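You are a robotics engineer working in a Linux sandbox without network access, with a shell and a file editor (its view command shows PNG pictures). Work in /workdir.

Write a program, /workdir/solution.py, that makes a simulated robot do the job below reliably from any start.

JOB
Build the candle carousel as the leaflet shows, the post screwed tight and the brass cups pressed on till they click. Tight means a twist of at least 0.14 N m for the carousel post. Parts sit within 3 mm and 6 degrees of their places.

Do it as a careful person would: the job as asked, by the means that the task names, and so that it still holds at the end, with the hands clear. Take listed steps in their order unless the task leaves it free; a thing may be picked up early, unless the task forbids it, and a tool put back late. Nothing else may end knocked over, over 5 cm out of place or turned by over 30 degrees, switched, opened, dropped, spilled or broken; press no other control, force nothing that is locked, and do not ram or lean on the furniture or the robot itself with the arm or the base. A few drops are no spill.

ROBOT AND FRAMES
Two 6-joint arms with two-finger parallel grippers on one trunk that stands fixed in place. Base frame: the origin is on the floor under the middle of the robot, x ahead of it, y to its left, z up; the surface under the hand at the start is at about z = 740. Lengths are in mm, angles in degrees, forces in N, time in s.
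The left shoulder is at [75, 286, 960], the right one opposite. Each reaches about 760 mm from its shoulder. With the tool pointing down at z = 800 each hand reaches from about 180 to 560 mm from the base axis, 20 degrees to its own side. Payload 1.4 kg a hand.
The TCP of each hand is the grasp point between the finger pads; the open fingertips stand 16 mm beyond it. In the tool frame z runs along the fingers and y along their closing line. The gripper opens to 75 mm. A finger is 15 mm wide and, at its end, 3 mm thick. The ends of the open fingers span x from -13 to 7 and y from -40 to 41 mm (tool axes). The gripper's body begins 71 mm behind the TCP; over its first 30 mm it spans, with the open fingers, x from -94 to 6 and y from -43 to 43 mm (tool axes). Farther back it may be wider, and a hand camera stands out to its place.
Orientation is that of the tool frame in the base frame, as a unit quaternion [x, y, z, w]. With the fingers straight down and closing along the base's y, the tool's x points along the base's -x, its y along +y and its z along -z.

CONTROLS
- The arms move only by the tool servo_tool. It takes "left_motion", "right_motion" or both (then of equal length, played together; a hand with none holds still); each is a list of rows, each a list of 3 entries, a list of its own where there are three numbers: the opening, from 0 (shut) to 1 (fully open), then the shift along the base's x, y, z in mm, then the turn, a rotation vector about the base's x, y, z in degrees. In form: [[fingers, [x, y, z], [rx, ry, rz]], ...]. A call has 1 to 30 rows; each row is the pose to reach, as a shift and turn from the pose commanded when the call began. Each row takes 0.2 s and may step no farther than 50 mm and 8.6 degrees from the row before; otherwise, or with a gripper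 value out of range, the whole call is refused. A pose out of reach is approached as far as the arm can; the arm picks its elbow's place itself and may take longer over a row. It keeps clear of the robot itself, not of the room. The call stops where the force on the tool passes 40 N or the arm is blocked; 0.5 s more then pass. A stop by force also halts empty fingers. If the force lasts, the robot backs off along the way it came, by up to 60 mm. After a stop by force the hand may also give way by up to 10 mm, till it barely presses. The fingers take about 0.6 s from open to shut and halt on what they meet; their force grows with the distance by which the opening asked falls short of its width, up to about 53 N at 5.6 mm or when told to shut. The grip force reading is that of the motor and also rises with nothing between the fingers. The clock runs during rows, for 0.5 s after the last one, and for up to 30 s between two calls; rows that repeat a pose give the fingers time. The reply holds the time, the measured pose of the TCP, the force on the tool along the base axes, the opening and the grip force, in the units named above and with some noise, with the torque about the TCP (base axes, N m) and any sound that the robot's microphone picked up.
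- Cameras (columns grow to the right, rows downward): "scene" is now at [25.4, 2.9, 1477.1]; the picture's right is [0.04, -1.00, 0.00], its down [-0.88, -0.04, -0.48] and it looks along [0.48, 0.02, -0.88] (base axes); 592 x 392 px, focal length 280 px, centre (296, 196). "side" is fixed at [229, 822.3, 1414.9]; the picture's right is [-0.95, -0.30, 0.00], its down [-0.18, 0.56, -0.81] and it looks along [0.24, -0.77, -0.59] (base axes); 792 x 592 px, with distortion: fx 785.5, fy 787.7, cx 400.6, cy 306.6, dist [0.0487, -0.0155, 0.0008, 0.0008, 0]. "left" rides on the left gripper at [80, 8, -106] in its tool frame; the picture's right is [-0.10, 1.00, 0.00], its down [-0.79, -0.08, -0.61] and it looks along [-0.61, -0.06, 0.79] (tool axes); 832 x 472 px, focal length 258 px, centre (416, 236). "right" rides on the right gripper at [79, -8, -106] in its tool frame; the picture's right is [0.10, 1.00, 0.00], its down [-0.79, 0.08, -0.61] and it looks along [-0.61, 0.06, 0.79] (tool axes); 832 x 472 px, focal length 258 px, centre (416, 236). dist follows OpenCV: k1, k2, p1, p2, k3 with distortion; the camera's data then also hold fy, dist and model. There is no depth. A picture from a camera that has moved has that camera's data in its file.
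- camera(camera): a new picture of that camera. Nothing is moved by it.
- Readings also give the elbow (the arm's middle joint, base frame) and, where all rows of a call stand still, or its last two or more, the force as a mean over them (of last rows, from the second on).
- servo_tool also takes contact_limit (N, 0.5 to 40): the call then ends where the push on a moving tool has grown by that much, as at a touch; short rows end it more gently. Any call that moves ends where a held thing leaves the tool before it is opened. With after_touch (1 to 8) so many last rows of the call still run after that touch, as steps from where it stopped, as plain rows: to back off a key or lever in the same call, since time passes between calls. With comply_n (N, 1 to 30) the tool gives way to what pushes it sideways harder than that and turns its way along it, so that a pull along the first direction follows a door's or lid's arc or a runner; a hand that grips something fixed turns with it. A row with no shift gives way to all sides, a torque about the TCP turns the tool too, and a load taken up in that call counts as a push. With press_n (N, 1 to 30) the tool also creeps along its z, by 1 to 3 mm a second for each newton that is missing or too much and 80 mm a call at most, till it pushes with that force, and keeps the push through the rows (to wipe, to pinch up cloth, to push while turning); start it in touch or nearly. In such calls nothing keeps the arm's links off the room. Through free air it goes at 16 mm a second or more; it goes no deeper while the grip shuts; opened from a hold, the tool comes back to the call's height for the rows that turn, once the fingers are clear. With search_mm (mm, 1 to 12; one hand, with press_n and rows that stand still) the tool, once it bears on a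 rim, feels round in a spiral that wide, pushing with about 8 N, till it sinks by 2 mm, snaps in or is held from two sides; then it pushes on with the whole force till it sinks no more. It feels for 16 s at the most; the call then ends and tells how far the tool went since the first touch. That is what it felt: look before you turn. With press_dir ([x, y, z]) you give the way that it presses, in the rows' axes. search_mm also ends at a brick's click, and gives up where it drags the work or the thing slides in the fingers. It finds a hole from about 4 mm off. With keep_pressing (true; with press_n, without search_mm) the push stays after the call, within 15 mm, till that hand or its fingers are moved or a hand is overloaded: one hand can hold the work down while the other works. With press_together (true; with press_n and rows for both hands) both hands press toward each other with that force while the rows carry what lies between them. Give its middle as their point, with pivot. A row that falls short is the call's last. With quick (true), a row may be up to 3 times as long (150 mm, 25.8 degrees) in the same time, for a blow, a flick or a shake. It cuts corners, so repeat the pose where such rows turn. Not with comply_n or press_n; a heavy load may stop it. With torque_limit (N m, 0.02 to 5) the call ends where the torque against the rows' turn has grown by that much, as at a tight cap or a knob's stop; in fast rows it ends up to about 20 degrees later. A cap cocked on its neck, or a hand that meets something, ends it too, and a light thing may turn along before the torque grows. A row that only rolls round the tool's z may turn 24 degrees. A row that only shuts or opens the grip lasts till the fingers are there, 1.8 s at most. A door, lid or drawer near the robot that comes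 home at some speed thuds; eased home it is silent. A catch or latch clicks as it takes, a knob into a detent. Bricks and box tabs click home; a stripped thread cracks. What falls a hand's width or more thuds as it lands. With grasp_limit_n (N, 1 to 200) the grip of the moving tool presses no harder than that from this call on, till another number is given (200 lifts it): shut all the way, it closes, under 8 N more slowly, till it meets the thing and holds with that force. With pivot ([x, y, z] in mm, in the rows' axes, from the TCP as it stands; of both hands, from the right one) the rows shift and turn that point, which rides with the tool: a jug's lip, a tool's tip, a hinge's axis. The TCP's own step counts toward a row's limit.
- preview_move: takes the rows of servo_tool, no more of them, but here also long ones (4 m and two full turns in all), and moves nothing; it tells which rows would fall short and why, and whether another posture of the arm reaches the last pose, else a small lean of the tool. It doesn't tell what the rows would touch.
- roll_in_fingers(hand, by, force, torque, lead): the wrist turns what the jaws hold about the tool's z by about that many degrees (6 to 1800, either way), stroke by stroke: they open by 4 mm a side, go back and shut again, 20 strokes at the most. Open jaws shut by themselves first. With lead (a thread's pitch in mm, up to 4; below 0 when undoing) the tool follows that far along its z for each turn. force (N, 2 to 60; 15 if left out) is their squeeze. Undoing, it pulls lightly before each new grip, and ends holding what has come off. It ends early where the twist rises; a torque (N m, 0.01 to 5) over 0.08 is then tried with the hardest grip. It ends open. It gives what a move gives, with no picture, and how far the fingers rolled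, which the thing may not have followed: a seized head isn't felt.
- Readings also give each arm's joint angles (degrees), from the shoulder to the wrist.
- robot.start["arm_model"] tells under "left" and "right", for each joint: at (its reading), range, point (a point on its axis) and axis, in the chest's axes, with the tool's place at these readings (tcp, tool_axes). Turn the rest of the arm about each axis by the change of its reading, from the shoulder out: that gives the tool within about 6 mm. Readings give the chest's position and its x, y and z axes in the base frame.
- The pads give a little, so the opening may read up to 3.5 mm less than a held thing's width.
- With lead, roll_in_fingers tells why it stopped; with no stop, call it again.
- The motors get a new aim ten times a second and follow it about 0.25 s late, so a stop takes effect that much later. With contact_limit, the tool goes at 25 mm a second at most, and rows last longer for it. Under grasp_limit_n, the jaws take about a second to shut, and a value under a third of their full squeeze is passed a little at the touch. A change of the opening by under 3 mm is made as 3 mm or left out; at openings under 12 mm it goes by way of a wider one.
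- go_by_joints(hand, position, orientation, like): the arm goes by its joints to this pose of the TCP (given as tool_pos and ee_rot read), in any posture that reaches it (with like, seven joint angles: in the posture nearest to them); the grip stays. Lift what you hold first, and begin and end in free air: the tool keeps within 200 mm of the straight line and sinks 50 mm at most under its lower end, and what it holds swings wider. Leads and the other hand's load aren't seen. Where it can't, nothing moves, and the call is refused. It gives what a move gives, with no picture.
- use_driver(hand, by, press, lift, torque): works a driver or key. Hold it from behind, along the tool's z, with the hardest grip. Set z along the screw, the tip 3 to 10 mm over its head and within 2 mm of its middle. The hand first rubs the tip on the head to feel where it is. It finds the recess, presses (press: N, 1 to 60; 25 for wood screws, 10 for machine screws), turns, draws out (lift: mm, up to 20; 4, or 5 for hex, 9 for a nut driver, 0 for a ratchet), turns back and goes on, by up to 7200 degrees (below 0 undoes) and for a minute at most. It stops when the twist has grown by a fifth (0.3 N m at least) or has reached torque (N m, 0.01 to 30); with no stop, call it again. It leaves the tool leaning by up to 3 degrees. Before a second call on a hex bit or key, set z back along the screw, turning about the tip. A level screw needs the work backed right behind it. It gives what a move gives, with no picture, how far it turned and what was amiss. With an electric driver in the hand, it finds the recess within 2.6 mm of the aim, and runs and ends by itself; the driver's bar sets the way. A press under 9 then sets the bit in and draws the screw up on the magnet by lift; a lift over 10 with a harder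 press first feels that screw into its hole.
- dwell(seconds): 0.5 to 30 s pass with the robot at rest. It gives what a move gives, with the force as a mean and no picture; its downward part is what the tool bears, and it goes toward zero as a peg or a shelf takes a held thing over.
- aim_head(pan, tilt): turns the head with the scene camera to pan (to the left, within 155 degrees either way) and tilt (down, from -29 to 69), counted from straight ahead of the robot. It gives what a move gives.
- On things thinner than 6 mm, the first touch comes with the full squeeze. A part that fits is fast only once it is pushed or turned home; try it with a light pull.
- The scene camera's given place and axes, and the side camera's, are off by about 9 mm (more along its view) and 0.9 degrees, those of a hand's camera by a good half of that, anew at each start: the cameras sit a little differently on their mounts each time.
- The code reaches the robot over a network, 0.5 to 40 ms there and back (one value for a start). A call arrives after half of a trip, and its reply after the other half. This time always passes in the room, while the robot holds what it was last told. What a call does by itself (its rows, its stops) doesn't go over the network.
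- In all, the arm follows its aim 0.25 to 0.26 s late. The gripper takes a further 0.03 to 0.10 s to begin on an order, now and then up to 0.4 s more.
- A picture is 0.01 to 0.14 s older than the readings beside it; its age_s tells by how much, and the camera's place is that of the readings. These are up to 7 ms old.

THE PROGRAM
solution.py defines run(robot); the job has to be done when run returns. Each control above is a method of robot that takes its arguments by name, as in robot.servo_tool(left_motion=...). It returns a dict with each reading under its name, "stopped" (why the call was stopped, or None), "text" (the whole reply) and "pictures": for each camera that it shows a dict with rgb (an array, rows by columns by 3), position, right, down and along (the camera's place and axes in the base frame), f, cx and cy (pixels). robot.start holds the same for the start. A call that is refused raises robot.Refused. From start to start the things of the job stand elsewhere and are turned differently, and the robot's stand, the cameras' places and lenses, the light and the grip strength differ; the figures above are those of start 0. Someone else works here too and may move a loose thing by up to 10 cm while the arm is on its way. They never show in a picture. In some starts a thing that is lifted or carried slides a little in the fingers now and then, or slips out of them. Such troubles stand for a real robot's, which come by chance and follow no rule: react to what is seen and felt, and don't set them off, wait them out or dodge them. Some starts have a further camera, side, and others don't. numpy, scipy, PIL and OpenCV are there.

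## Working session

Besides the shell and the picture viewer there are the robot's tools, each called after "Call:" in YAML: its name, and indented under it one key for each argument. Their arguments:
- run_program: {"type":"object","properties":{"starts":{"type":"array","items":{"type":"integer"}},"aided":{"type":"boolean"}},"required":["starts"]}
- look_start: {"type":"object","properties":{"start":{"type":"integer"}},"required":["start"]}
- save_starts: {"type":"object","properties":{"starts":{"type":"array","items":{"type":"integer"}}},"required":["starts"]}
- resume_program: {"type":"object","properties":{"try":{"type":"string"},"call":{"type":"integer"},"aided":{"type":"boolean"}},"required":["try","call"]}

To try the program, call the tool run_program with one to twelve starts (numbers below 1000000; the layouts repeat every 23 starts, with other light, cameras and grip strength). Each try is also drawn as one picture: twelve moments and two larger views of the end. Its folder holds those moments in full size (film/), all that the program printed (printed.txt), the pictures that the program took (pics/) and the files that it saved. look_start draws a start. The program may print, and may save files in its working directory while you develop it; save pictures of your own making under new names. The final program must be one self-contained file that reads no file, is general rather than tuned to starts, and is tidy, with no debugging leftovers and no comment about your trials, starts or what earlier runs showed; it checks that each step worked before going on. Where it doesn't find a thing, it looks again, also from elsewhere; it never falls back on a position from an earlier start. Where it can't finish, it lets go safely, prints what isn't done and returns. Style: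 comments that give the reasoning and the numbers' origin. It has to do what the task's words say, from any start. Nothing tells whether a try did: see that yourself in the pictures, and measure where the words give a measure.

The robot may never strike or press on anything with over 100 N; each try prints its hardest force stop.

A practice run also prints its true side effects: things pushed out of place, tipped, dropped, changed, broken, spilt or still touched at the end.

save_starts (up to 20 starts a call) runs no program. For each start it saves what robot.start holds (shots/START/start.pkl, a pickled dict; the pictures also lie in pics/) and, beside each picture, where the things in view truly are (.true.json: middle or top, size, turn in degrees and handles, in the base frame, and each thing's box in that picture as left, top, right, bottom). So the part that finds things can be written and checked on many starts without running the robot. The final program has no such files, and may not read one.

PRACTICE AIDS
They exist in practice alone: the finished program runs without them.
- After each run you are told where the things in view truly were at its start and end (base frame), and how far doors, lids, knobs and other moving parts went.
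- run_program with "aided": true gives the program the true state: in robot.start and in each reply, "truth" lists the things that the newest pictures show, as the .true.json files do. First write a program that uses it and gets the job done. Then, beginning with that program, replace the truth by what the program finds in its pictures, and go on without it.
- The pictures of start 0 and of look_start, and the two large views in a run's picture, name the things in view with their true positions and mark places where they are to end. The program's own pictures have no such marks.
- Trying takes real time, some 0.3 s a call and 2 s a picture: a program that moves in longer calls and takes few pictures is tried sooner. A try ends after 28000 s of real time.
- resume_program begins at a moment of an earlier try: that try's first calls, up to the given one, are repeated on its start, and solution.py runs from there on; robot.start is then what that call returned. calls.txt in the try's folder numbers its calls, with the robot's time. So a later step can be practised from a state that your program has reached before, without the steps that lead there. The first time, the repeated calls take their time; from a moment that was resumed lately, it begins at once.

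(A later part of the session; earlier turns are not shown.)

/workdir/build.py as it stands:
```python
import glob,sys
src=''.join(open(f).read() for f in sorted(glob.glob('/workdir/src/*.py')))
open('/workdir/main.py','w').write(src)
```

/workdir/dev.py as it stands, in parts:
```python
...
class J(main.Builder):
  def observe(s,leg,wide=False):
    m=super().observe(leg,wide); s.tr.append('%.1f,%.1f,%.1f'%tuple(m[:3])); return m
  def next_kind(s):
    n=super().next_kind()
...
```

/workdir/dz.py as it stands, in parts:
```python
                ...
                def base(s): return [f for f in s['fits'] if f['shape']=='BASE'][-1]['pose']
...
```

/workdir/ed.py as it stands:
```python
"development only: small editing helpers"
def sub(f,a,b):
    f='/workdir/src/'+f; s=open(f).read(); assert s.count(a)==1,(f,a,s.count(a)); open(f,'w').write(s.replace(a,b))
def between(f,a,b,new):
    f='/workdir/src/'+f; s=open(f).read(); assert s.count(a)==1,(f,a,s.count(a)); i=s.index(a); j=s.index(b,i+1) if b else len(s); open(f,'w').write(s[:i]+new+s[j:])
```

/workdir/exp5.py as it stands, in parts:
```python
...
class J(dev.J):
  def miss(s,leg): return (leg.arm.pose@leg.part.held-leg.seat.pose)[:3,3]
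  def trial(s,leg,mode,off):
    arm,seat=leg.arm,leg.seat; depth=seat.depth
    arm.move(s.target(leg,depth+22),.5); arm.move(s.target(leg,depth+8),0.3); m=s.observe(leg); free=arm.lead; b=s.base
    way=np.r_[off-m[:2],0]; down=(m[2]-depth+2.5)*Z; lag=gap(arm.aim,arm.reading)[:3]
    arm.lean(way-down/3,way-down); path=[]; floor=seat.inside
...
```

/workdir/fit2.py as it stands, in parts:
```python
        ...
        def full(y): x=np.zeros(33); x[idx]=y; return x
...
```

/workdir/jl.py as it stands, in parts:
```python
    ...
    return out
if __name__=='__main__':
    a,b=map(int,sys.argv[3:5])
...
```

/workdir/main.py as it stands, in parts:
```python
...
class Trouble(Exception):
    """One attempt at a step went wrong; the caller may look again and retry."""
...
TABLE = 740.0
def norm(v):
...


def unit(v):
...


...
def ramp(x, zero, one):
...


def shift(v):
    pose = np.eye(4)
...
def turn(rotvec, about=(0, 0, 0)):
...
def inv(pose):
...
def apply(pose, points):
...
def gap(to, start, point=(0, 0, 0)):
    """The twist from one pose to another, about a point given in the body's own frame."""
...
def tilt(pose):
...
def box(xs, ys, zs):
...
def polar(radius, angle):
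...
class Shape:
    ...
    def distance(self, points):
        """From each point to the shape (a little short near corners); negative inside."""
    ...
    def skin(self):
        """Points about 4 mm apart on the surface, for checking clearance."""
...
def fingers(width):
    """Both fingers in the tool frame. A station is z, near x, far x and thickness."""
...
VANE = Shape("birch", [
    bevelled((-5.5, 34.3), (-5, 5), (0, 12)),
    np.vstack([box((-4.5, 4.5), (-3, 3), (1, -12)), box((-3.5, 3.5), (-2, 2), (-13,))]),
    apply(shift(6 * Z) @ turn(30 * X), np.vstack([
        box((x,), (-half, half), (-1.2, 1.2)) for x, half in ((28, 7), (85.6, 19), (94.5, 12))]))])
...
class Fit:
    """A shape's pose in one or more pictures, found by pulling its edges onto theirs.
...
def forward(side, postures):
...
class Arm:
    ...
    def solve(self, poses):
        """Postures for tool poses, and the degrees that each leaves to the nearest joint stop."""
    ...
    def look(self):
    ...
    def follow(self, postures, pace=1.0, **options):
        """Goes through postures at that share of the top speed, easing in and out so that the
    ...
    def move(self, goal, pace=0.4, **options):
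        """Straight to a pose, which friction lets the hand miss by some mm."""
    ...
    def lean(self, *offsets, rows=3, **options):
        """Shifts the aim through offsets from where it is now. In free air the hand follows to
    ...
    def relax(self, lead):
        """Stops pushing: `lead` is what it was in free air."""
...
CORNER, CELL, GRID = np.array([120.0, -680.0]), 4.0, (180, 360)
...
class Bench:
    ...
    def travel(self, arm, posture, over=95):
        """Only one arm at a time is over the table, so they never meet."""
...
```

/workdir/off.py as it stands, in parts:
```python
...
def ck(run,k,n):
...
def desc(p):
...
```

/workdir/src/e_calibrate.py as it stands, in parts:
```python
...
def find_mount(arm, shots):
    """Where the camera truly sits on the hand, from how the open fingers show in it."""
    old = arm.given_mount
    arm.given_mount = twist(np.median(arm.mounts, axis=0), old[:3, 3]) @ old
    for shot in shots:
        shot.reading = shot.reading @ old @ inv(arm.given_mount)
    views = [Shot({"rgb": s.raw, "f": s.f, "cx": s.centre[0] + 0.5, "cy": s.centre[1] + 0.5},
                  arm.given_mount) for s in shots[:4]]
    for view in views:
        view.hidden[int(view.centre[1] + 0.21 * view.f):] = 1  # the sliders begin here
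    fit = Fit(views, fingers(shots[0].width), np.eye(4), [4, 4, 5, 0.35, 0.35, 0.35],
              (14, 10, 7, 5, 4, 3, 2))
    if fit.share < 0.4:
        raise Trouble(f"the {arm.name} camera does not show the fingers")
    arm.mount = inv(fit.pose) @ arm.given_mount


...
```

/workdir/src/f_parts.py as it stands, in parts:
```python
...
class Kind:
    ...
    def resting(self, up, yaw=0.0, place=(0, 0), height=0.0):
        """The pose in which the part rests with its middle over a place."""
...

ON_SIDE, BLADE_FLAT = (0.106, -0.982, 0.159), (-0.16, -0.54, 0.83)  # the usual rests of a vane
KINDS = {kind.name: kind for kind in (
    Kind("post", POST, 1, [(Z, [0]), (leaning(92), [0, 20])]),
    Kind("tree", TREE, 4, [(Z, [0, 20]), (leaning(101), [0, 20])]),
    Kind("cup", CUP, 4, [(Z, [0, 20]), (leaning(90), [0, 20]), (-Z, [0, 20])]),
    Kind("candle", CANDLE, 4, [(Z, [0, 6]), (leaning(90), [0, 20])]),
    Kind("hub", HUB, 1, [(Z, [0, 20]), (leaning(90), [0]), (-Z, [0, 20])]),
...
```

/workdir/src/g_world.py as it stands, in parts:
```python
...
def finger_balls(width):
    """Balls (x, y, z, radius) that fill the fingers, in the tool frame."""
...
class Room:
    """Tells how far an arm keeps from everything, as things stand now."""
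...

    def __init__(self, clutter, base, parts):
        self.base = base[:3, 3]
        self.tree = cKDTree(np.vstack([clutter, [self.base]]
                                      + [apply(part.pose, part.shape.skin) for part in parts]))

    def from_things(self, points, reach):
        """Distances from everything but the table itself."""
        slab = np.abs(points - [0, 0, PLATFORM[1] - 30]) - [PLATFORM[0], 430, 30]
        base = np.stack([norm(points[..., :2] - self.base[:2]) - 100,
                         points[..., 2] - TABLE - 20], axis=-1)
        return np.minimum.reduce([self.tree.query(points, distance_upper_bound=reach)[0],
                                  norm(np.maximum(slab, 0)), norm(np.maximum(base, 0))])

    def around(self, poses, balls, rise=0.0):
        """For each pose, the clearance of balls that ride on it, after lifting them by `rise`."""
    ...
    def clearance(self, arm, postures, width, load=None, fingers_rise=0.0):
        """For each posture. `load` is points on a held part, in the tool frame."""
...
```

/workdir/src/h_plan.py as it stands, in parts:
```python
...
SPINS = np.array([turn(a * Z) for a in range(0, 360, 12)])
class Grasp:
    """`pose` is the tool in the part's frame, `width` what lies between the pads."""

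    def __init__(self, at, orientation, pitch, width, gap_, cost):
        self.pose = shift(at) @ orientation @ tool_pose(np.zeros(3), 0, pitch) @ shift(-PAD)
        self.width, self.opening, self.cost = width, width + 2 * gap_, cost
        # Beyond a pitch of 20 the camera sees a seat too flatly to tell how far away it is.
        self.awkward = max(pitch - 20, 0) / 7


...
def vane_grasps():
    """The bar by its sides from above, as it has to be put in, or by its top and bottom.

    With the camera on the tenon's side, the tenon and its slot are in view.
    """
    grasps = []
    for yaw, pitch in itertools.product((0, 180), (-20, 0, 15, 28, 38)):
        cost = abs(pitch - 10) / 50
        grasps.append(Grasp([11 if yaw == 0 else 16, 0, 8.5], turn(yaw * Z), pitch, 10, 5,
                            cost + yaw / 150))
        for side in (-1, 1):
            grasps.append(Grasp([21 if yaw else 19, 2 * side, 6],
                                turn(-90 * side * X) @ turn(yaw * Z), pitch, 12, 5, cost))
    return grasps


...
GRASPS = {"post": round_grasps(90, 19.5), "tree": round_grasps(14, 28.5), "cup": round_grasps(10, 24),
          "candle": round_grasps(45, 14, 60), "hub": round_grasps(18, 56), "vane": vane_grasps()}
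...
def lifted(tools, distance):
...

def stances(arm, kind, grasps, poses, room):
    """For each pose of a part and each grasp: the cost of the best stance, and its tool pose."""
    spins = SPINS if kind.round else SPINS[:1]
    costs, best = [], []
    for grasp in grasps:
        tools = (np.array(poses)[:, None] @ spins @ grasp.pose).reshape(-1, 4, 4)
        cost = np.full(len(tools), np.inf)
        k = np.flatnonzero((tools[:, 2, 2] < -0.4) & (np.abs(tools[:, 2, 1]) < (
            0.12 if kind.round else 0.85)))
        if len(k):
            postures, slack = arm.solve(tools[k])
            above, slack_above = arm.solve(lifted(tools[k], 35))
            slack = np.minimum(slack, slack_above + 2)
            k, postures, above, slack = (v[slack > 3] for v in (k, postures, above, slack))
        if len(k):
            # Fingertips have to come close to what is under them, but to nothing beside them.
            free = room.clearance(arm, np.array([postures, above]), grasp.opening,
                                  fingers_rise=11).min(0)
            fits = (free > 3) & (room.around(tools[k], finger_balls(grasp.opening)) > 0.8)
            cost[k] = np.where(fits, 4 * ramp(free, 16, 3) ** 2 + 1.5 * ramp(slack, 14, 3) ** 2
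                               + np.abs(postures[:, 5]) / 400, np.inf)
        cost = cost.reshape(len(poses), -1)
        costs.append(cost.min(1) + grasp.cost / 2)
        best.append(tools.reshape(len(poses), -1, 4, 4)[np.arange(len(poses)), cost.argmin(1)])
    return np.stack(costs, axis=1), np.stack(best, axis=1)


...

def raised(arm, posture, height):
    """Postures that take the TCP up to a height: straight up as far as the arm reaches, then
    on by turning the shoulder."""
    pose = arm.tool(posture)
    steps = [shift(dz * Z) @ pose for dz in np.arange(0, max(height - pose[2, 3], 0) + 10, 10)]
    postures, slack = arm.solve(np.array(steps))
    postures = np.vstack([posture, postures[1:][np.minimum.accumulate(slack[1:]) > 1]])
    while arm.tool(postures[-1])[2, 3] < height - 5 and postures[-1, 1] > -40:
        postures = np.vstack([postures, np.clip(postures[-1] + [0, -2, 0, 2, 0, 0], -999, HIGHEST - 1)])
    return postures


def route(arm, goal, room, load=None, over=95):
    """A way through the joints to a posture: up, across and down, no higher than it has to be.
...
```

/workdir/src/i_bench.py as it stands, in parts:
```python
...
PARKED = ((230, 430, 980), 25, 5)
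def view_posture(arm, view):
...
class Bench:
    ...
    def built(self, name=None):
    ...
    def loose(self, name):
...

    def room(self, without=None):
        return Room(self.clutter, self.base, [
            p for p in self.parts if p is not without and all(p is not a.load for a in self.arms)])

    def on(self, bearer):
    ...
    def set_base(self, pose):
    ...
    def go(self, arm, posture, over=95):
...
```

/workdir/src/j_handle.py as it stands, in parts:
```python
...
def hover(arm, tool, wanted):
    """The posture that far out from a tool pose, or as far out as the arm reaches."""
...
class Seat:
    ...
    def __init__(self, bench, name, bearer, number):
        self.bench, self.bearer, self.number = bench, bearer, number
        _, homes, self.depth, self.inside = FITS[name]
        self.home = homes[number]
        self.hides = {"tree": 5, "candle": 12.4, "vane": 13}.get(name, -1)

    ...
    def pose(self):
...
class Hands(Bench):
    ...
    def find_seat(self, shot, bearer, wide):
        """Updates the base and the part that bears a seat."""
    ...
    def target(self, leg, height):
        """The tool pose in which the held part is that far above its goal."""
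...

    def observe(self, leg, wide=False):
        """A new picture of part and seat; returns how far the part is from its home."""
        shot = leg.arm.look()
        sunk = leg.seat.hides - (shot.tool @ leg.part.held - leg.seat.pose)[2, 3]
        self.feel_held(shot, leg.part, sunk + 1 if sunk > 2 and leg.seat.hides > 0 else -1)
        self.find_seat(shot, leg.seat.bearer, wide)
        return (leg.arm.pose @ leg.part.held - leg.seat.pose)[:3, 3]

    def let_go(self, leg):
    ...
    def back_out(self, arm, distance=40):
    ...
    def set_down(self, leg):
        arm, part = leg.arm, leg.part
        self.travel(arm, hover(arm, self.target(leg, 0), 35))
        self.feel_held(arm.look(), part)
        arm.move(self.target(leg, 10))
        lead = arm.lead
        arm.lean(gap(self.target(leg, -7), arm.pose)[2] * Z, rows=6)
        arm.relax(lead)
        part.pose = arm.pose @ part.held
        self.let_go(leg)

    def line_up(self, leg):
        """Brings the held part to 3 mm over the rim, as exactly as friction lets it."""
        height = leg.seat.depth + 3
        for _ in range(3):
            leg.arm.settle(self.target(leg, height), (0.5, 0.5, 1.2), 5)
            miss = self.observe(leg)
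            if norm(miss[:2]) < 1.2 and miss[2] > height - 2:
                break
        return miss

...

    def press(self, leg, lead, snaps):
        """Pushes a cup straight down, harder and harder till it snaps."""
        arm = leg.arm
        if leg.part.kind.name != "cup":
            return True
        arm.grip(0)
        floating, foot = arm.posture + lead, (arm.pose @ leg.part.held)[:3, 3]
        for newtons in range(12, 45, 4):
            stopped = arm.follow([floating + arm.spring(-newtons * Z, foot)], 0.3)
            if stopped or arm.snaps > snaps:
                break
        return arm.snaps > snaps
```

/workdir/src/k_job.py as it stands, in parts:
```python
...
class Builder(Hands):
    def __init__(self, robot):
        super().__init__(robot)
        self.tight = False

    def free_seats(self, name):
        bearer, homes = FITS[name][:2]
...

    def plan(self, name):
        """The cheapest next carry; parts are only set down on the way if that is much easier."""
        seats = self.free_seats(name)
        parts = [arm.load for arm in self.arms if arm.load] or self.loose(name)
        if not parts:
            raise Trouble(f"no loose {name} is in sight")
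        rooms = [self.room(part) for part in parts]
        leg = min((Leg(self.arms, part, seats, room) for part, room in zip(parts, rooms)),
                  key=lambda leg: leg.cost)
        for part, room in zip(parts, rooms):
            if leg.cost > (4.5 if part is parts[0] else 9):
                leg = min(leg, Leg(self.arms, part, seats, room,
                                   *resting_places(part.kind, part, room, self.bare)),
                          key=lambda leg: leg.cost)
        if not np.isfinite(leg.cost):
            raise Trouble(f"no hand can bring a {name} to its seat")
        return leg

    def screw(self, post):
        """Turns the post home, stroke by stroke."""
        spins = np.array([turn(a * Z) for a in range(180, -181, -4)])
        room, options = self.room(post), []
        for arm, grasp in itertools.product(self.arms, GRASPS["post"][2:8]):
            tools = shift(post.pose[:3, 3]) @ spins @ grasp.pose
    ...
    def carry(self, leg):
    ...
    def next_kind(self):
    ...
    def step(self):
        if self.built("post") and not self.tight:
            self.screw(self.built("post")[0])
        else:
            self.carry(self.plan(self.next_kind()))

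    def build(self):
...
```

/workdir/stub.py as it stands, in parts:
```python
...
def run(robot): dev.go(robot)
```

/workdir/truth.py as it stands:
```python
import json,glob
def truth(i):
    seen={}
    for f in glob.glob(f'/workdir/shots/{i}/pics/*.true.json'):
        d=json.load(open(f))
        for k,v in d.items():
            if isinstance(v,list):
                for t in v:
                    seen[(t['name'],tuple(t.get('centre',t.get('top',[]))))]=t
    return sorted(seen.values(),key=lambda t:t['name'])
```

View /workdir/v/a.png

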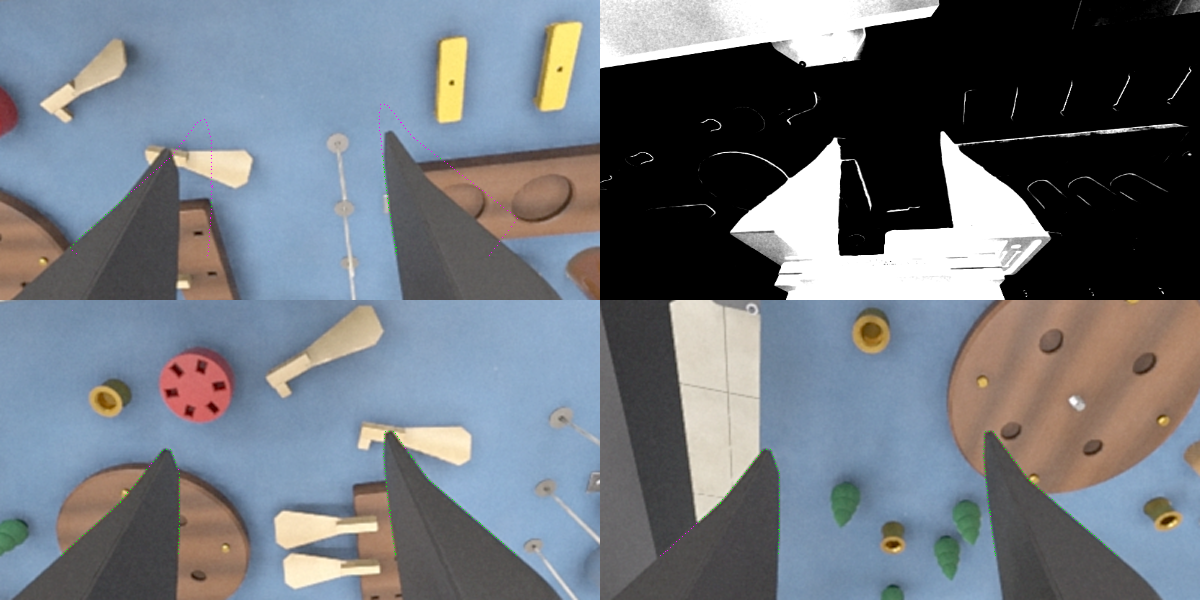

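```bash
cd /workdir; python - <<'E'
from ed import *
sub('e_calibrate.py','''    fit = Fit(views, fingers(shots[0].width), np.eye(4), [4, 4, 5, 0.35, 0.35, 0.35],
              (14, 10, 7, 5, 4, 3, 2))
''','''    # The stated mount may be a centimetre off, so the fit is begun from several sides.
    fit = max((Fit(views, fingers(shots[0].width), np.eye(4), [4, 4, 5, 0.35, 0.35, 0.35],
                   (14, 10, 7, 5, 4, 3, 2), shift(start))
               for start in [np.zeros(3), *box((0,), (-7, 7), (-7, 7))]), key=lambda fit: fit.share)
''')
sub('h_plan.py','''        # Beyond a pitch of 20 the camera sees a seat too flatly to tell how far away it is.
        self.awkward = max(pitch - 20, 0) / 7
''','''        # Beyond a pitch of 20 the camera sees a seat too flatly to tell how far away it is, and
        # below -10 the part hides it.
        self.awkward = max(pitch - 20, -10 - pitch, 0) / 5
''')
between('j_handle.py','    def line_up(self, leg):','    def press(self','''    def slide_in(self, leg, miss, aside):
        """Lowers the part onto its seat and nudges it till it is in; returns whether it is.

        Friction makes a move miss by about a mm, which is more than the chamfers forgive. So
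        the part may land on the rim, and is then slid towards the hole, barely pushing. The hub
        would spin away under a sliding vane, so that is lifted and put down anew instead.
        """
        arm, seat = leg.arm, leg.seat
        lag = gap(arm.aim, arm.reading)[:3]
        way, down = np.r_[aside - miss[:2], 0], (miss[2] - seat.depth + 2.5) * Z
        arm.lean(way - down / 3, way - down)
        pushed_at = np.inf
        for step in range(9):
            miss = self.miss(leg)
            if step % 3 == 2 or miss[2] < seat.inside or seat.spins:
                miss = self.observe(leg)
            if miss[2] < seat.inside:
                return True
            push = gap(arm.aim, arm.reading)[:3] - lag
            way = np.r_[aside - miss[:2] + polar(0.8 * (step > 2), 137 * step), 0]
            if miss[2] < min(seat.depth - 3.2, pushed_at - 0.7):
                pushed_at = miss[2]
                arm.lean(-5 * Z - push * [0.5, 0.5, 1])
            elif seat.spins:
                pushed_at = np.inf
                arm.lean(12 * Z + 0.6 * way, 0.6 * way - np.clip(2.5 + push[2], -2, 3) * Z)
            else:
                # It takes a lead of 1.5 mm to break the friction of the joints and the rim.
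                pushed_at = np.inf
                ahead = max(push @ unit(way), 0) * (step > 0) + norm(way) / 2 + 1.5
                arm.lean(min(ahead, 8) * unit(way) - 2 * Z - push)
        return False

    def insert(self, leg):
        """Brings the held part home in its seat, and stops pushing."""
        arm, depth = leg.arm, leg.seat.depth
        self.travel(arm, hover(arm, self.target(leg, 0), depth + 35))
        self.observe(leg, True)
        # What the pictures leave open lies along the line of sight; later tries shift that way.
        for farther in (0, 0, 1.5, -1.5, 3, -3):
            arm.move(self.target(leg, depth + 8), 0.3)
            miss = self.observe(leg)
            lead, snaps = arm.lead, arm.snaps
            sight = unit((leg.seat.pose - arm.pose @ arm.mount)[:2, 3])
            home = self.slide_in(leg, miss, farther * sight) and self.press(leg, lead, snaps)
            arm.relax(lead)
            if home:
                return
            arm.lean((depth + 20 - self.miss(leg)[2]) * Z, rows=5)
            self.observe(leg, True)
        raise Trouble(f"a {leg.part.kind.name} does not go into its seat")

''')
sub('j_handle.py','''        self.find_seat(shot, leg.seat.bearer, wide)
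        return (leg.arm.pose @ leg.part.held - leg.seat.pose)[:3, 3]
''','''        self.find_seat(shot, leg.seat.bearer, wide)
        return self.miss(leg)
''')
sub('j_handle.py','''    def observe(self, leg, wide=False):
        """A new picture of part and seat; returns how far the part is from its home."""
''','''    def miss(self, leg):
        """How far the held part is from its home."""
        return (leg.arm.pose @ leg.part.held - leg.seat.pose)[:3, 3]

    def observe(self, leg, wide=False):
        """A new picture of part and seat; returns how far the part is from its home."""
''')
sub('j_handle.py','''        self.home = homes[number]
''','''        self.home, self.spins = homes[number], name == "vane"
''')
s=open('dev.py').read()
s=s.replace('''  def observe(s,leg,wide=False):
    m=super().observe(leg,wide); s.tr.append('%.1f,%.1f,%.1f'%tuple(m[:3])); return m
''','''  def miss(s,leg):
    m=super().miss(leg); t='%.1f,%.1f,%.1f'%tuple(m[:3]); s.tr.append(t+"'"*(sys._getframe(1).f_code.co_name=='observe')); return m
  def slide_in(s,*a):
    s.tr.append('['); r=super().slide_in(*a); s.tr.append(']'); return r
''')
open('dev.py','w').write(s)
E
python build.py; python -c "import main"; cat only.txt
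```

```text
post tree cup candle hub
```

```bash
cd /workdir; python - <<'E'
from ed import *
sub('g_world.py','''    def __init__(self, clutter, base, parts):
        self.base = base[:3, 3]
''','''    def __init__(self, clutter, base, parts, rotor=False):
        """With `rotor`, all the space under the finished rotor counts as taken."""
        self.base = base[:3, 3]
        self.drum = (116, 197) if rotor else (100, 20)  # radius and height
''')
sub('g_world.py','''        base = np.stack([norm(points[..., :2] - self.base[:2]) - 100,
                         points[..., 2] - TABLE - 20], axis=-1)
''','''        base = np.stack([norm(points[..., :2] - self.base[:2]), points[..., 2] - TABLE],
                        axis=-1) - self.drum
''')
sub('h_plan.py','''    def __init__(self, at, orientation, pitch, width, gap_, cost):''','''    def __init__(self, at, orientation, pitch, width, slack, cost, blind=False):''')
sub('h_plan.py','''width, width + 2 * gap_, cost''','''width, width + 2 * slack, cost''')
sub('h_plan.py','''-10 - pitch, 0) / 5
''','''-10 - pitch, 0) / 5 + 8 * blind
''')
sub('h_plan.py','''        cost = abs(pitch - 10) / 50
        grasps.append(Grasp([11 if yaw == 0 else 16, 0, 8.5], turn(yaw * Z), pitch, 10, 5,
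                            cost + yaw / 150))
''','''        cost = abs(pitch - 10) / 50
        grasps.append(Grasp([16 if yaw else 11, 0, 8.5], turn(yaw * Z), pitch, 10, 5, cost, yaw > 0))
''')
sub('h_plan.py','''turn(yaw * Z), pitch, 12, 5, cost))''','''turn(yaw * Z), pitch, 12, 5, cost, True))''')
between('h_plan.py','def stances(arm, kind','def raised(arm','''def stance_costs(arm, tools, opening, room):
    """How cramped each tool pose is, by the joints' stops and by things nearby; inf if too much."""
    cost = np.full(len(tools), np.inf)
    postures, slack = arm.solve(tools)
    above, slack_above = arm.solve(lifted(tools, 35))
    slack = np.minimum(slack, slack_above + 2)
    k = np.flatnonzero(slack > 3)
    if len(k):
        # Fingertips have to come close to what is under them, but to nothing beside them. The
        # lower one of a rolled hand may brush the table as it opens.
        free = room.clearance(arm, np.array([postures[k], above[k]]), opening, fingers_rise=11).min(0)
        under = room.around(tools[k], finger_balls(opening), 5 * np.abs(tools[k, 2:3, 1]))
        cost[k] = np.where((free > 3) & (under > 0.8), 4 * ramp(free, 16, 3) ** 2
                           + 1.5 * ramp(slack[k], 14, 3) ** 2 + np.abs(postures[k, 5]) / 400, np.inf)
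    return cost


def stances(arms, kind, grasps, poses, room):
    """For each pose of a part, and each arm and grasp: the best stance's cost and tool pose."""
    spins = SPINS if kind.round else SPINS[:1]
    poses, costs, best = np.reshape(poses, (-1, 1, 4, 4)), [], []
    for arm, grasp in itertools.product(arms, grasps):
        tools = poses @ spins @ grasp.pose
        cost = np.full(tools.shape[:2], np.inf)
        downward = (tools[..., 2, 2] < -0.4) & (np.abs(tools[..., 2, 1]) < (0.12 if kind.round else 0.85))
        if downward.any():
            cost[downward] = stance_costs(arm, tools[downward], grasp.opening, room)
        costs.append(cost.min(1) + grasp.cost / 2)
        best.append(tools[np.arange(len(poses)), cost.argmin(1)])
    return np.stack(costs, axis=1), np.stack(best, axis=1)


def resting_places(part, room, bare):
    """Poses on free spots of the table in which the part can be let go.

    Returns them, the risk of each, and for each the index of the pose in which it comes to rest.
    """
    kind = part.kind
    spots = box(range(220, 600, 20), range(-400, 401, 20), [TABLE + 20])
    cells = tuple(np.int32((spots[:, :2] - CORNER) / CELL).T)
    free = np.minimum(room.from_things(spots, 99), CELL * ndimage.distance_transform_edt(bare)[cells])
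    # Roomy spots that both arms reach are best; they are taken well apart.
    merit = np.where(free > 28, np.minimum(free, 80) - norm(spots[:, :2] - [340, 0]) / 10, -np.inf)
    places = [apply(part.pose, kind.shape.middle)[:2]]
    while len(places) < (14 if kind.round else 24) and np.isfinite(merit.max()):
        places.append(spots[merit.argmax(), :2])
        merit[norm(spots[:, :2] - places[-1]) < 45] = -np.inf
    if not kind.round:
        rests = [(up, 0, range(0, 360, 20)) for up in (BLADE_FLAT, TIPPING, ON_SIDE)]
    else:
        rests = [(Z, 0, [0])] + [(kind.rests[1][0], 1, range(0, 360, 30))] * (tilt(part.pose) > 20)
    poses = np.array([kind.resting(up, yaw, place) for up, _, yaws in rests for yaw in yaws
                      for place in places])
    risks = np.array([risk for _, risk, yaws in rests for _ in yaws for _ in places], float)
    points = np.c_[kind.shape.core, np.ones(len(kind.shape.core))] @ poses[:, :3].swapaxes(1, 2)
    free = np.minimum(room.from_things(points, 30), norm(points[..., :2] - room.base[:2]) - 100)
    free = free.min(1) - 3
    cells = np.clip(np.int32((points[..., :2] - CORNER) / CELL), 0, np.subtract(GRID, 1))
    good = (free > 8) & bare[cells[..., 0], cells[..., 1]].all(1)
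    settles = np.arange(len(poses))
    if not kind.round:
        each = len(poses) // 3
        settles[each:2 * each] -= each
        good &= good[settles]
    return poses[good], (risks + ramp(free, 20, 8))[good], (np.cumsum(good) - 1)[settles[good]]


class Leg:
    """One carry: an arm takes the part with `grasp` at tool pose `take` and lets go at `put`."""

    EFFORT = 2.0  # a further carry is worth this much in stance costs

    def __init__(self, bench, part, seats, via_table=False, direct=True):
        """The first carry of the cheapest chain from the part's pose to any of the seats."""
        kind, arms, grasps = part.kind, bench.arms, GRASPS[part.kind.name]
        room, later = bench.room(part), bench.room(part, rotor=not kind.round)
        places, risks, settles = resting_places(part, later, bench.bare) if via_table else ([], 0, [])
        poses = [part.pose, *(seat.pose for seat in seats), *places]
        first_place = 1 + len(seats)

        def everywhere(arms, grasps):
            return map(np.concatenate, zip(stances(arms, kind, grasps, poses[:first_place], room),
                                           stances(arms, kind, grasps, places, later)))

        costs, tools = everywhere(arms, grasps)
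        costs[:first_place] += part.failures
        costs[1:first_place] += [grasp.awkward for grasp in grasps] * len(arms)
        if bench.built("vane"):
            costs[0] += 6 * np.isinf(stances(arms, kind, grasps, poses[:1], later)[0][0])
        to_go = np.r_[np.inf, np.zeros(len(seats)), np.full(len(places), np.inf)]
        for _ in range(3 * via_table):
            onward = costs[first_place:] + (costs + to_go[:, None]).min(0) + self.EFFORT
            to_go[first_place:] = onward.min(1)[settles] + risks
        to_go[1:first_place] = 0 if direct else np.inf
        held = any(arm.load is part for arm in arms)
        self.part = part
        self.choice = part.choice if held else (costs[0] + (costs + to_go[:, None]).min(0)).argmin()
        self.arm, self.grasp = arms[self.choice // len(grasps)], grasps[self.choice % len(grasps)]
        costs, tools = costs[:, self.choice], tools[:, self.choice]
        if held:
            # It goes on as it now lies in the fingers; any place is better than none.
            actual = copy.copy(self.grasp)
            actual.pose = inv(part.held)
            new_costs, new_tools = (values[:, 0] for values in everywhere([self.arm], [actual]))
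            new_costs[1:first_place] += part.failures[self.choice] + actual.awkward
            tools = np.where(np.isfinite(new_costs)[:, None, None], new_tools, tools)
            costs = np.r_[0, np.minimum(new_costs, costs + 60)[1:]]
            to_go[first_place:] = np.minimum(to_go[first_place:], 50)
        goal = (costs + to_go).argmin()
        self.cost = costs[0] + costs[goal] + to_go[goal] + self.EFFORT
        self.take, self.put, self.goal = tools[0], tools[goal], poses[goal]
        self.seat = seats[goal - 1] if 0 < goal < first_place else None
        self.rest = places[settles[goal - first_place]] if goal >= first_place else self.goal


''')
sub('f_parts.py','''the usual rests of a vane
''','''the usual rests of a vane
TIPPING = (-0.11, -0.70, 0.71)  # 12 degrees short of flat, but past the point where it tips
''')
sub('i_bench.py','''    def room(self, without=None):
        return Room(self.clutter, self.base, [
            p for p in self.parts if p is not without and all(p is not a.load for a in self.arms)])
''','''    def room(self, *without, rotor=False):
        without += tuple(arm.load for arm in self.arms)
        return Room(self.clutter, self.base, [p for p in self.parts if p not in without], rotor)
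''')
sub('j_handle.py','''        part.pose = arm.pose @ part.held
        self.let_go(leg)
''','''        part.pose = shift((arm.pose @ part.held - leg.goal)[:3, 3] * [1, 1, 0]) @ leg.rest
        self.let_go(leg)
''')
between('k_job.py','    def plan(self, name):','    def screw(self','''    def hemmed_in(self, vane):
        """Whether the finished rotor would be in the way of lifting a loose vane."""
        room = self.room(vane, rotor=True)
        return (stances(self.arms, vane.kind, GRASPS["vane"], [vane.pose], room)[0].min() > 2.5
                or norm(apply(vane.pose, VANE.corners)[:, :2] - self.base[:2, 3]).min() < 124)

    def plan(self, name):
        """The cheapest next carry; parts are only set down on the way if that is much easier."""
        seats, direct = self.free_seats(name), True
        parts = [arm.load for arm in self.arms if arm.load] or self.loose(name)
        if not parts:
            raise Trouble(f"no loose {name} is in sight")
        groups = [parts]
        if name == "vane" and not self.built("vane") and len(parts) > 1:
            groups.insert(0, [vane for vane in parts if self.hemmed_in(vane)])
        for parts in filter(None, groups):
            direct = parts is groups[-1] or len(parts) == 1
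            leg = min((Leg(self, part, seats, False, direct) for part in parts), key=lambda leg: leg.cost)
            for part in sorted(parts, key=lambda part: part is not self.last):
                if leg.cost > (4.5 if part in (self.last, parts[0]) else 8):
                    leg = min(leg, Leg(self, part, seats, True, direct), key=lambda leg: leg.cost)
            if np.isfinite(leg.cost):
                return leg
        raise Trouble(f"no hand can bring a {name} to its seat")

    def rotor_turn(self):
        """By how much to turn the rotor so that a free slot is easy to reach; 0 if one is."""
        hub, room = self.built("hub")[0], self.room(*self.built("vane"))
        grasps = [grasp for grasp in GRASPS["vane"] if grasp.awkward < 2]
        angles = np.arange(-180, 180, 10)
        poses = [hub.pose @ turn(a * Z) @ seat.home for a in angles for seat in self.free_seats("vane")]
        costs = stances(self.arms, KINDS["vane"], grasps, poses, room)[0]
        costs = (costs + [grasp.awkward for grasp in grasps] * 2).reshape(len(angles), -1)
        # The rotor doesn't stop exactly, so the angles next to the chosen one have to do as well.
        safe = ndimage.maximum_filter1d(costs, 3, axis=0, mode="wrap").min(1)
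        best = (safe + np.abs(angles) / 60).argmin()
        return angles[best] * (costs[angles == 0].min() > safe[best] + Leg.EFFORT)

    def turn_rotor(self, angle):
        """Turns the rotor as far that way as a hand can, with a vane between its open fingers."""
        hub, room = self.built("hub")[0], self.room(*self.built("vane"))
        # The fingers go 5 mm, or 10 degrees, before they touch the bar.
        turns = np.array([turn(np.sign(angle) * a * Z) for a in range(0, abs(angle) + 11, 5)])
        options = []
        for arm, vane, grasp in itertools.product(self.arms, self.built("vane"), GRASPS["vane"][::3]):
            costs = stance_costs(arm, hub.pose @ turns @ vane.seat.home @ grasp.pose, grasp.opening, room)
            count = np.argmax(np.r_[costs, np.inf] > 1.5)
            options.append((count - grasp.cost - grasp.awkward / 8, count, arm, vane, grasp))
        _, count, arm, vane, grasp = max(options, key=lambda option: option[0])
        if count < 4:
            return False
        arm.opening = grasp.opening
        self.travel(arm, hover(arm, vane.pose @ grasp.pose, 50))
        for height in (18, 2):
            self.find_seat(arm.look(), hub, True)
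            arm.move(shift(height * Z) @ vane.pose @ grasp.pose, 0.3)
        tools = shift(2 * Z) @ hub.pose @ turns[:count] @ vane.seat.home @ grasp.pose
        arm.follow(arm.solve(tools)[0], 0.3)
        hub.home = hub.home @ turns[count - 3]
        self.set_base(self.base)
        self.back_out(arm)
        self.find_seat(arm.look(), hub, True)
        return True

''')
sub('k_job.py','''        self.tight = False
''','''        self.tight = False
        self.last = None  # the part that was carried last
''')
sub('k_job.py','''        arm, part = leg.arm, leg.part
        part.failures[leg.choice] += 3''','''        arm, part = leg.arm, leg.part
        self.last = part
        part.failures[leg.choice] += 3''')
sub('k_job.py','''            self.screw(self.built("post")[0])
        else:
            self.carry(self.plan(self.next_kind()))
''','''            return self.screw(self.built("post")[0])
        if self.next_kind() == "vane" and self.built("vane") and not any(a.load for a in self.arms):
            angle = self.rotor_turn()
            if angle and self.turn_rotor(angle):
                return None
        return self.carry(self.plan(self.next_kind()))
''')
E
python build.py; cat > vp.py <<'E'
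"development only: plays the whole plan offline from a first_look checkpoint"
from off import *
import sys
def play(run,k,n=50,routes=True):
    j=ck(run,k,n); j.last=None; out=[]; t0=time.time(); j.tight=True
    for a in j.arms: a.reading=forward(a.side,view_posture(a,PARKED))
    for it in range(70):
        name=j.next_kind()
        if not name: break
        if name=='vane' and j.built('vane'):
            a=j.rotor_turn()
            if a: hub=j.built('hub')[0]; hub.home=hub.home@turn(a*Z); j.set_base(j.base); out.append('T%d'%a)
        try: leg=j.plan(name)
        except Trouble as t: out.append(str(t)); break
        p=leg.part; j.last=p; bad=''
        if routes:
          try:
            arm=leg.arm; arm.opening=leg.grasp.opening; q=hover(arm,leg.take,75); route(arm,q,j.room()); keep=arm.reading; bad='a'
            arm.reading=forward(arm.side,arm.solve(shift(30*Z)@leg.take)[0]); held=inv(leg.take)@p.pose
            q=hover(arm,leg.put,45); route(arm,q,j.room(p),apply(held,p.shape.skin[:150])); bad=''
          except Trouble: bad='!route'+bad
          arm.reading=forward(arm.side,view_posture(arm,PARKED))
        out.append('%s%s%d%s%.1f%s'%(name[:2] if name!='vane' else 'v%d'%[q for q in j.parts if q.kind is p.kind].index(p),leg.arm.name[0],leg.choice%len(GRASPS[name]),'=' if leg.seat else '>',leg.cost,bad))
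        if leg.seat: p.seat,p.home=leg.seat,leg.seat.home; j.set_base(j.base)
        else: p.pose=leg.rest
    print(k,np.int32(j.base[:2,3]),' '.join(out),'%.0fs'%(time.time()-t0),flush=True); return j
if __name__=='__main__':
    for a in sys.argv[1:]: play(*a.split(':'))
E
python vp.py 25:0 25:2 25:4 & python vp.py 25:5 25:6 24:3; wait
```

```text
Traceback (most recent call last):
  File "/workdir/vp.py", line 28, in <module>
    for a in sys.argv[1:]: play(*a.split(':'))
                           ~~~~^^^^^^^^^^^^^^^
  File "/workdir/vp.py", line 13, in play
    try: leg=j.plan(name)
             ~~~~~~^^^^^^
  File "/workdir/main.py", line 1798, in plan
    leg = min(leg, Leg(self, part, seats, True, direct), key=lambda leg: leg.cost)
                   ~~~^^^^^^^^^^^^^^^^^^^^^^^^^^^^^^^^^
  File "/workdir/main.py", line 1255, in __init__
    places, risks, settles = resting_places(part, later, bench.bare) if via_table else ([], 0, [])
                             ~~~~~~~~~~~~~~^^^^^^^^^^^^^^^^^^^^^^^^^
  File "/workdir/main.py", line 1229, in resting_places
    rests = [(Z, 0, [0])] + [(kind.rests[1][0], 1, range(0, 360, 30))] * (tilt(part.pose) > 20)
                            ~~~~~~~~~~~~~~~~~~~~~~~~~~~~~~~~~~~~~~~~~~~^~~~~~~~~~~~~~~~~~~~~~~~
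TypeError: can't multiply sequence by non-int of type 'numpy.bool'
Traceback (most recent call last):
  File "/workdir/vp.py", line 28, in <module>
    for a in sys.argv[1:]: play(*a.split(':'))
                           ~~~~^^^^^^^^^^^^^^^
  File "/workdir/vp.py", line 13, in play
    try: leg=j.plan(name)
             ~~~~~~^^^^^^
  File "/workdir/main.py", line 1798, in plan
    leg = min(leg, Leg(self, part, seats, True, direct), key=lambda leg: leg.cost)
                   ~~~^^^^^^^^^^^^^^^^^^^^^^^^^^^^^^^^^
  File "/workdir/main.py", line 1255, in __init__
    places, risks, settles = resting_places(part, later, bench.bare) if via_table else ([], 0, [])
                             ~~~~~~~~~~~~~~^^^^^^^^^^^^^^^^^^^^^^^^^
  File "/workdir/main.py", line 1229, in resting_places
    rests = [(Z, 0, [0])] + [(kind.rests[1][0], 1, range(0, 360, 30))] * (tilt(part.pose) > 20)
                            ~~~~~~~~~~~~~~~~~~~~~~~~~~~~~~~~~~~~~~~~~~~^~~~~~~~~~~~~~~~~~~~~~~~
TypeError: can't multiply sequence by non-int of type 'numpy.bool'
```

```bash
cd /workdir; python - <<'E'
from ed import *
sub('h_plan.py','''        rests = [(Z, 0, [0])] + [(kind.rests[1][0], 1, range(0, 360, 30))] * (tilt(part.pose) > 20)
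''','''        lying = (kind.rests[1][0], 1, range(0, 360, 30))
        rests = [(Z, 0, [0]), lying] if tilt(part.pose) > 20 else [(Z, 0, [0])]
''')
E
python build.py; export OMP_NUM_THREADS=1 OPENBLAS_NUM_THREADS=1; python vp.py 25:0 25:2 25:4 & python vp.py 25:5 25:6 24:3; wait
```

```text
0 [448  -4] por5=2.1 trr3=2.8 trl3=3.1 trr3=3.4 trr6>5.7 trl3=3.3 cur4=2.2 cur6=4.5 cur7>4.9 cul4=2.2 cur14>13.1 cur8>6.9 cur5=2.4 car5=2.1 car5=2.1 car5=2.1 car6=4.5 hul18>14.4 hur0>5.4 hul5=2.1 v4r16>8.4 v4r9=4.4 v0r4>7.1 v0r9=4.4 v3l10>7.9 v3l9=4.3 T-60 v2l22>8.9 v2r9=4.5 T-60 no hand can bring a vane to its seat 174s
5 [460   2] por7>4.7 por5=2.1 trr3=2.9 trl3=3.3 trr4=3.4 trr3=3.7 cur4=2.2 cur4=2.3 cur6=4.6 cur7=7.7 car4=2.1 car5=2.1 car6=4.5 car6=4.6 hul5=2.2 v1l22>10.5 v5l9=6.3 T-30 v0r4>7.7 v0l9=4.8 T-60 v1r7>7.4 v1l9=4.8 T-60 v4l1>10.1 v4l9=4.8 T-60 v2l28>10.7 v2r7>7.4 v2l9=4.8 T-60 no hand can bring a vane to its seat 207s
2 [ 451 -103] por4=2.1 trr3=2.4 trr3=2.5 trr3=2.7 trr4=3.4 cur4=2.1 cur4=2.2 cur4=2.3 cur6=4.6 car4=2.1 car5=2.1 car5=2.1 car4=2.2 hur5=2.2 v1r4>6.6 v1r6=3.3 v2r4>6.5 v2r6=3.7 T60 v3l19>7.5 v3r6=4.5 T60 v5l13>8.9 v5r6=3.8 T60 v0l28>9.5 v0r6=3.8 T60 no hand can bring a vane to its seat 169s
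6 [470 -96] por5=2.1 trr3=2.5 trr3=2.7 trr3=2.7 trr2=5.1 cur4=2.2 cur4=2.2 cur6=4.5 cur7>5.2 cur5=2.4 car5=2.1 car5=2.1 car5=2.1 car5=2.2 hur5=2.2 v0r7>7.2 v0r9=4.2 v5l21>6.9 v5r9=4.4 T30 v1l25>9.0 v1r0=5.0 no hand can bring a vane to its seat 186s
4 [475  54] por6=4.4 trl3=2.5 trr5>5.0 trl3=2.8 trr2=5.2 trr7>6.0 trl3=3.4 cul4=2.2 cur4=2.2 cur4=2.3 cur6>4.8 cul5=2.3 car5=2.1 car5=2.1 car5>4.3 cal4=2.1 car5>4.3 cal5=2.1 hul5=2.1 v5l4>9.1 v5l9=4.3 v4l9=4.6 T-40 v1l4>8.6 v1l9=4.6 T-60 v2l22>8.5 v2l0=5.1 v0r25>8.0 v0l9=4.6 T-120 no hand can bring a vane to its seat 176sTraceback (most recent call last):
  File "/workdir/vp.py", line 28, in <module>
    for a in sys.argv[1:]: play(*a.split(':'))
                           ~~~~^^^^^^^^^^^^^^^
  File "/workdir/vp.py", line 5, in play
    j=ck(run,k,n); j.last=None; out=[]; t0=time.time(); j.tight=True
  File "/workdir/off.py", line 5, in ck
    j=dev.load(f'/workdir/runs/{int(run):03d}_start{k}/ck_{n}.pkl'); j.__class__=main.Builder; return j
  File "/workdir/dev.py", line 34, in load
    return U(open(path,'rb')).load()
             ~~~~^^^^^^^^^^^
FileNotFoundError: [Errno 2] No such file or directory: '/workdir/runs/024_start3/ck_50.pkl'
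```

```bash
cd /workdir; export OMP_NUM_THREADS=1 OPENBLAS_NUM_THREADS=1; cat > t.py <<'E'
from off import *
import cProfile,pstats
def upto(j,names):
    for name in names:
        for p in j.loose(name): s=j.free_seats(name)[0]; p.seat,p.home=s,s.home; j.set_base(j.base)
for k in (0,5,2,6,4):
    j=ck(25,k,50); j.last=None; upto(j,'post tree cup candle hub'.split())
    print(k)
    for v in j.loose('vane'):
        c=stances(j.arms,v.kind,GRASPS['vane'],[v.pose],j.room(v))[0][0]; d=stances(j.arms,v.kind,GRASPS['vane'],[v.pose],j.room(v,rotor=True))[0][0]
        t=time.time(); l=Leg(j,v,j.free_seats('vane'),True)
        print('  ',desc(v.pose),np.isfinite(c).sum(),'%.1f'%c.min(),np.isfinite(d).sum(),'%.1f'%d.min(),'leg %.1f'%l.cost,'%.1fs'%(time.time()-t))
cProfile.run("Leg(j,v,j.free_seats('vane'),True)",'/tmp/p'); pstats.Stats('/tmp/p').sort_stats('cumtime').print_stats(12)
E
python t.py | cut -c1-150 | grep -v '^$'
```

```text
0
   (243,33,744) yaw 62 up [ 0.1 -1.   0.2] 11 0.3 11 0.4 leg 6.9 7.7s
   (645,133,743) yaw -127 up [ 0.2 -1.   0.2] 0 inf 0 inf leg inf 6.4s
   (331,243,744) yaw 169 up [ 0.1 -1.   0.1] 3 0.3 3 0.3 leg 8.6 6.6s
   (555,342,747) yaw 63 up [ 0.1 -1.   0.2] 2 0.5 2 0.5 leg 7.7 6.9s
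   (443,197,752) yaw -61 up [-0.2 -0.5  0.8] 1 0.9 0 inf leg 8.4 7.0s
   (591,194,747) yaw 80 up [ 0.1  1.  -0.2] 0 inf 0 inf leg inf 6.6s
5
   (280,-79,744) yaw 117 up [ 0.1 -1.   0.2] 13 0.2 13 0.4 leg 8.1 8.5s
   (496,147,744) yaw 161 up [ 0.1 -1.   0.2] 4 0.4 0 inf leg 10.5 5.9s
   (687,312,745) yaw -171 up [ 0.1 -1.   0.2] 1 0.6 1 0.6 leg 11.1 5.2s
   (551,143,745) yaw 59 up [ 0.1 -1.   0.2] 0 inf 0 inf leg inf 5.8s
   (258,302,745) yaw -27 up [ 0.1 -1.   0.2] 1 0.4 1 0.4 leg 10.8 5.5s
   (423,272,763) yaw 99 up [-0.1 -0.   1. ] 8 0.2 8 0.2 leg 6.3 5.0s
2
   (658,35,744) yaw 167 up [ 0.1 -1.   0.2] 1 0.9 1 0.9 leg 9.2 6.8s
   (317,9,744) yaw 161 up [ 0.1 -1.   0.2] 6 0.4 1 0.8 leg 6.6 7.0s
   (281,144,745) yaw 22 up [ 0.1 -1.   0.2] 6 0.3 6 0.3 leg 6.1 8.0s
   (465,228,745) yaw 167 up [ 0.1 -1.   0.2] 2 0.6 2 0.6 leg 8.4 7.4s
   (647,282,745) yaw -3 up [ 0.1 -1.   0.2] 0 inf 0 inf leg inf 7.0s
   (601,212,744) yaw -28 up [ 0.1 -1.   0.2] 3 0.5 3 0.5 leg 8.6 6.9s
6
   (381,76,744) yaw -15 up [ 0.1 -1.   0.2] 5 0.6 1 3.8 leg 7.2 7.0s
   (230,123,744) yaw 41 up [ 0.1 -1.   0.2] 4 0.8 4 0.8 leg 8.8 6.4s
   (643,93,742) yaw -96 up [ 0.2 -0.9  0.3] 0 inf 0 inf leg inf 6.8s
   (609,230,747) yaw 67 up [ 0.1 -1.   0.2] 0 inf 0 inf leg inf 6.4s
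   (546,192,747) yaw 72 up [ 0.1 -1.   0.2] 0 inf 0 inf leg inf 4.5s
   (489,152,763) yaw 90 up [-0.1 -0.   1. ] 6 0.2 6 0.2 leg 6.6 4.5s
4
   (291,57,744) yaw -84 up [ 0.1 -1.   0.2] 9 0.3 9 0.3 leg 8.3 5.6s
   (416,380,744) yaw -3 up [ 0.1 -1.   0.2] 4 0.3 4 0.3 leg 8.3 5.3s
   (356,315,745) yaw 132 up [ 0.1 -1.   0.2] 6 0.3 6 0.3 leg 8.4 3.8s
   (578,393,747) yaw 104 up [ 0.1 -1.   0.2] 0 inf 0 inf leg inf 3.4s
   (486,273,764) yaw -89 up [-0.1 -0.1  1. ] 7 0.3 4 0.3 leg 4.4 4.0s
   (540,237,741) yaw -23 up [ 0.2 -1.   0.2] 1 1.2 0 inf leg 9.1 5.2s
Mon Dec 28 18:15:03 2026    /tmp/p
         948191 function calls in 5.628 seconds
   Ordered by: cumulative time
   List reduced from 181 to 12 due to restriction <12>
   ncalls  tottime  percall  cumtime  percall filename:lineno(function)
        1    0.000    0.000    5.627    5.627 {built-in method builtins.exec}
        1    0.000    0.000    5.627    5.627 <string>:1(<module>)
        1    0.002    0.002    5.627    5.627 /workdir/main.py:1252(__init__)
        1    0.000    0.000    5.182    5.182 /workdir/main.py:1260(everywhere)
        2    0.018    0.009    5.182    2.591 /workdir/main.py:1196(stances)
       80    0.011    0.000    5.158    0.064 /workdir/main.py:1179(stance_costs)
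      208    0.077    0.000    3.953    0.019 /workdir/main.py:1101(around)
      210    3.669    0.017    3.930    0.019 /workdir/main.py:1093(from_things)
       52    0.001    0.000    3.835    0.074 /workdir/main.py:1109(clearance)
      212    0.004    0.000    0.884    0.004 /workdir/main.py:634(joint_errors)
      212    0.036    0.000    0.879    0.004 /workdir/main.py:568(gravity_torques)
      160    0.008    0.000    0.769    0.005 /workdir/main.py:647(solve)
```

```bash
cd /workdir; python - <<'E'
from truth import truth
for t in truth(0):
    if 'vane' in t['name'] : print({k:v for k,v in t.items() if k!='box'})
import numpy as np
R=[]
for i in range(23):
    V=[t for t in truth(i) if t['name']=='rotor vane']
    print(i,' '.join('%.0f/%.0f'%(min(np.hypot(t['centre'][0]-60,t['centre'][1]-s) for s in(300,-300)),t['centre'][2]-740) for t in V),end=' | ' if i%2==0 else '\n')
E
```

```text
{'name': 'rotor vane', 'centre': [468.0, 157.0, 746.0], 'size': [100.0, 34.0, 30.0], 'yaw': -61.0, 'tilt': 32, 'foot_top_z': [717.0, 776.0]}
{'name': 'rotor vane', 'centre': [612.0, 233.0, 750.0], 'size': [100.0, 34.0, 30.0], 'yaw': 79.0, 'tilt': 80, 'foot_top_z': [726.0, 775.0]}
{'name': 'rotor vane', 'centre': [264.0, 71.0, 750.0], 'size': [100.0, 34.0, 30.0], 'yaw': 62.0, 'tilt': 80, 'foot_top_z': [726.0, 775.0]}
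{'name': 'rotor vane', 'centre': [290.0, 250.0, 750.0], 'size': [100.0, 34.0, 30.0], 'yaw': 170.0, 'tilt': 80, 'foot_top_z': [726.0, 775.0]}
{'name': 'rotor vane', 'centre': [623.0, 94.0, 750.0], 'size': [100.0, 34.0, 30.0], 'yaw': -125.0, 'tilt': 80, 'foot_top_z': [726.0, 775.0]}
{'name': 'rotor vane', 'centre': [577.0, 379.0, 750.0], 'size': [100.0, 34.0, 30.0], 'yaw': 65.0, 'tilt': 80, 'foot_top_z': [726.0, 775.0]}
0 432/6 556/10 307/10 235/10 600/10 523/10 | 1 571/10 239/10 530/10 393/24 447/24 304/10
2 612/10 296/10 635/10 369/10 352/10 593/10 | 3 364/10 296/10 527/10 367/24 417/24 503/10
4 529/10 413/10 273/10 373/10 436/24 528/10 | 5 357/24 242/10 587/10 418/10 328/10 529/10
6 568/10 442/24 504/10 434/10 251/10 633/10 | 7 403/10 251/10 586/10 353/10 476/10 559/10
8 314/10 435/24 602/10 282/10 466/24 519/24 | 9 387/10 305/10 604/10 207/10 253/10 582/10
10 320/10 573/10 614/10 354/10 392/7 486/24 | 11 359/10 433/10 617/10 458/24 603/10 375/10
12 410/24 260/10 595/10 321/10 450/24 492/10 | 13 406/24 461/24 516/24 559/10 391/10 578/10
14 307/10 406/10 570/10 509/10 409/24 253/10 | 15 303/10 384/24 532/10 367/24 278/10 484/22
16 586/10 504/24 560/24 341/10 312/10 607/10 | 17 426/24 482/24 630/10 293/10 485/24 581/10
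18 614/10 601/10 236/10 371/10 447/24 502/24 | 19 513/10 382/10 633/10 188/10 382/24 472/10
20 307/10 409/24 464/24 269/10 350/10 472/24 | 21 426/24 482/24 609/10 430/24 580/10 312/10
22 373/24 413/10 485/24 243/10 632/10 498/24 | 
```

```bash
cd /workdir; python - <<'E'
from main import *
vol=[ConvexHull(p).volume for p in VANE.pieces]
rng=np.random.default_rng(0); P=rng.uniform(VANE.corners.min(0),VANE.corners.max(0),(400000,3)); com=P[VANE.distance(P)<0].mean(0); print(com)
out=[]
for r in range(0,360,9):
    best=min((com@u-(VANE.corners@u).min(),p) for p in np.arange(-25,25,.5) for u in [np.array([np.sin(np.radians(p)),-np.sin(np.radians(r))*np.cos(np.radians(p)),np.cos(np.radians(r))*np.cos(np.radians(p))])])
    out.append('%d:%.1f(%.0f)'%(r,*best))
print(' '.join(out))
E
```

```text
[36.1003786  -0.04034934  5.10583286]
0:14.8(-6) 9:13.8(-8) 18:12.4(-10) 27:11.2(-10) 36:10.9(-8) 45:10.9(-6) 54:10.9(-3) 63:10.8(0) 72:10.6(4) 81:10.2(6) 90:10.5(8) 99:11.6(8) 108:12.4(8) 117:12.9(8) 126:13.1(8) 135:13.1(7) 144:12.9(6) 153:12.4(6) 162:11.5(5) 171:10.3(4) 180:9.0(3) 189:8.2(1) 198:7.8(-2) 207:7.9(-5) 216:7.9(-4) 225:7.9(-1) 234:8.5(1) 243:9.4(3) 252:9.9(4) 261:10.4(6) 270:10.4(8) 279:11.3(8) 288:12.8(6) 297:14.2(5) 306:15.3(4) 315:15.9(2) 324:16.5(1) 333:16.6(-1) 342:16.4(-2) 351:15.8(-4)
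```

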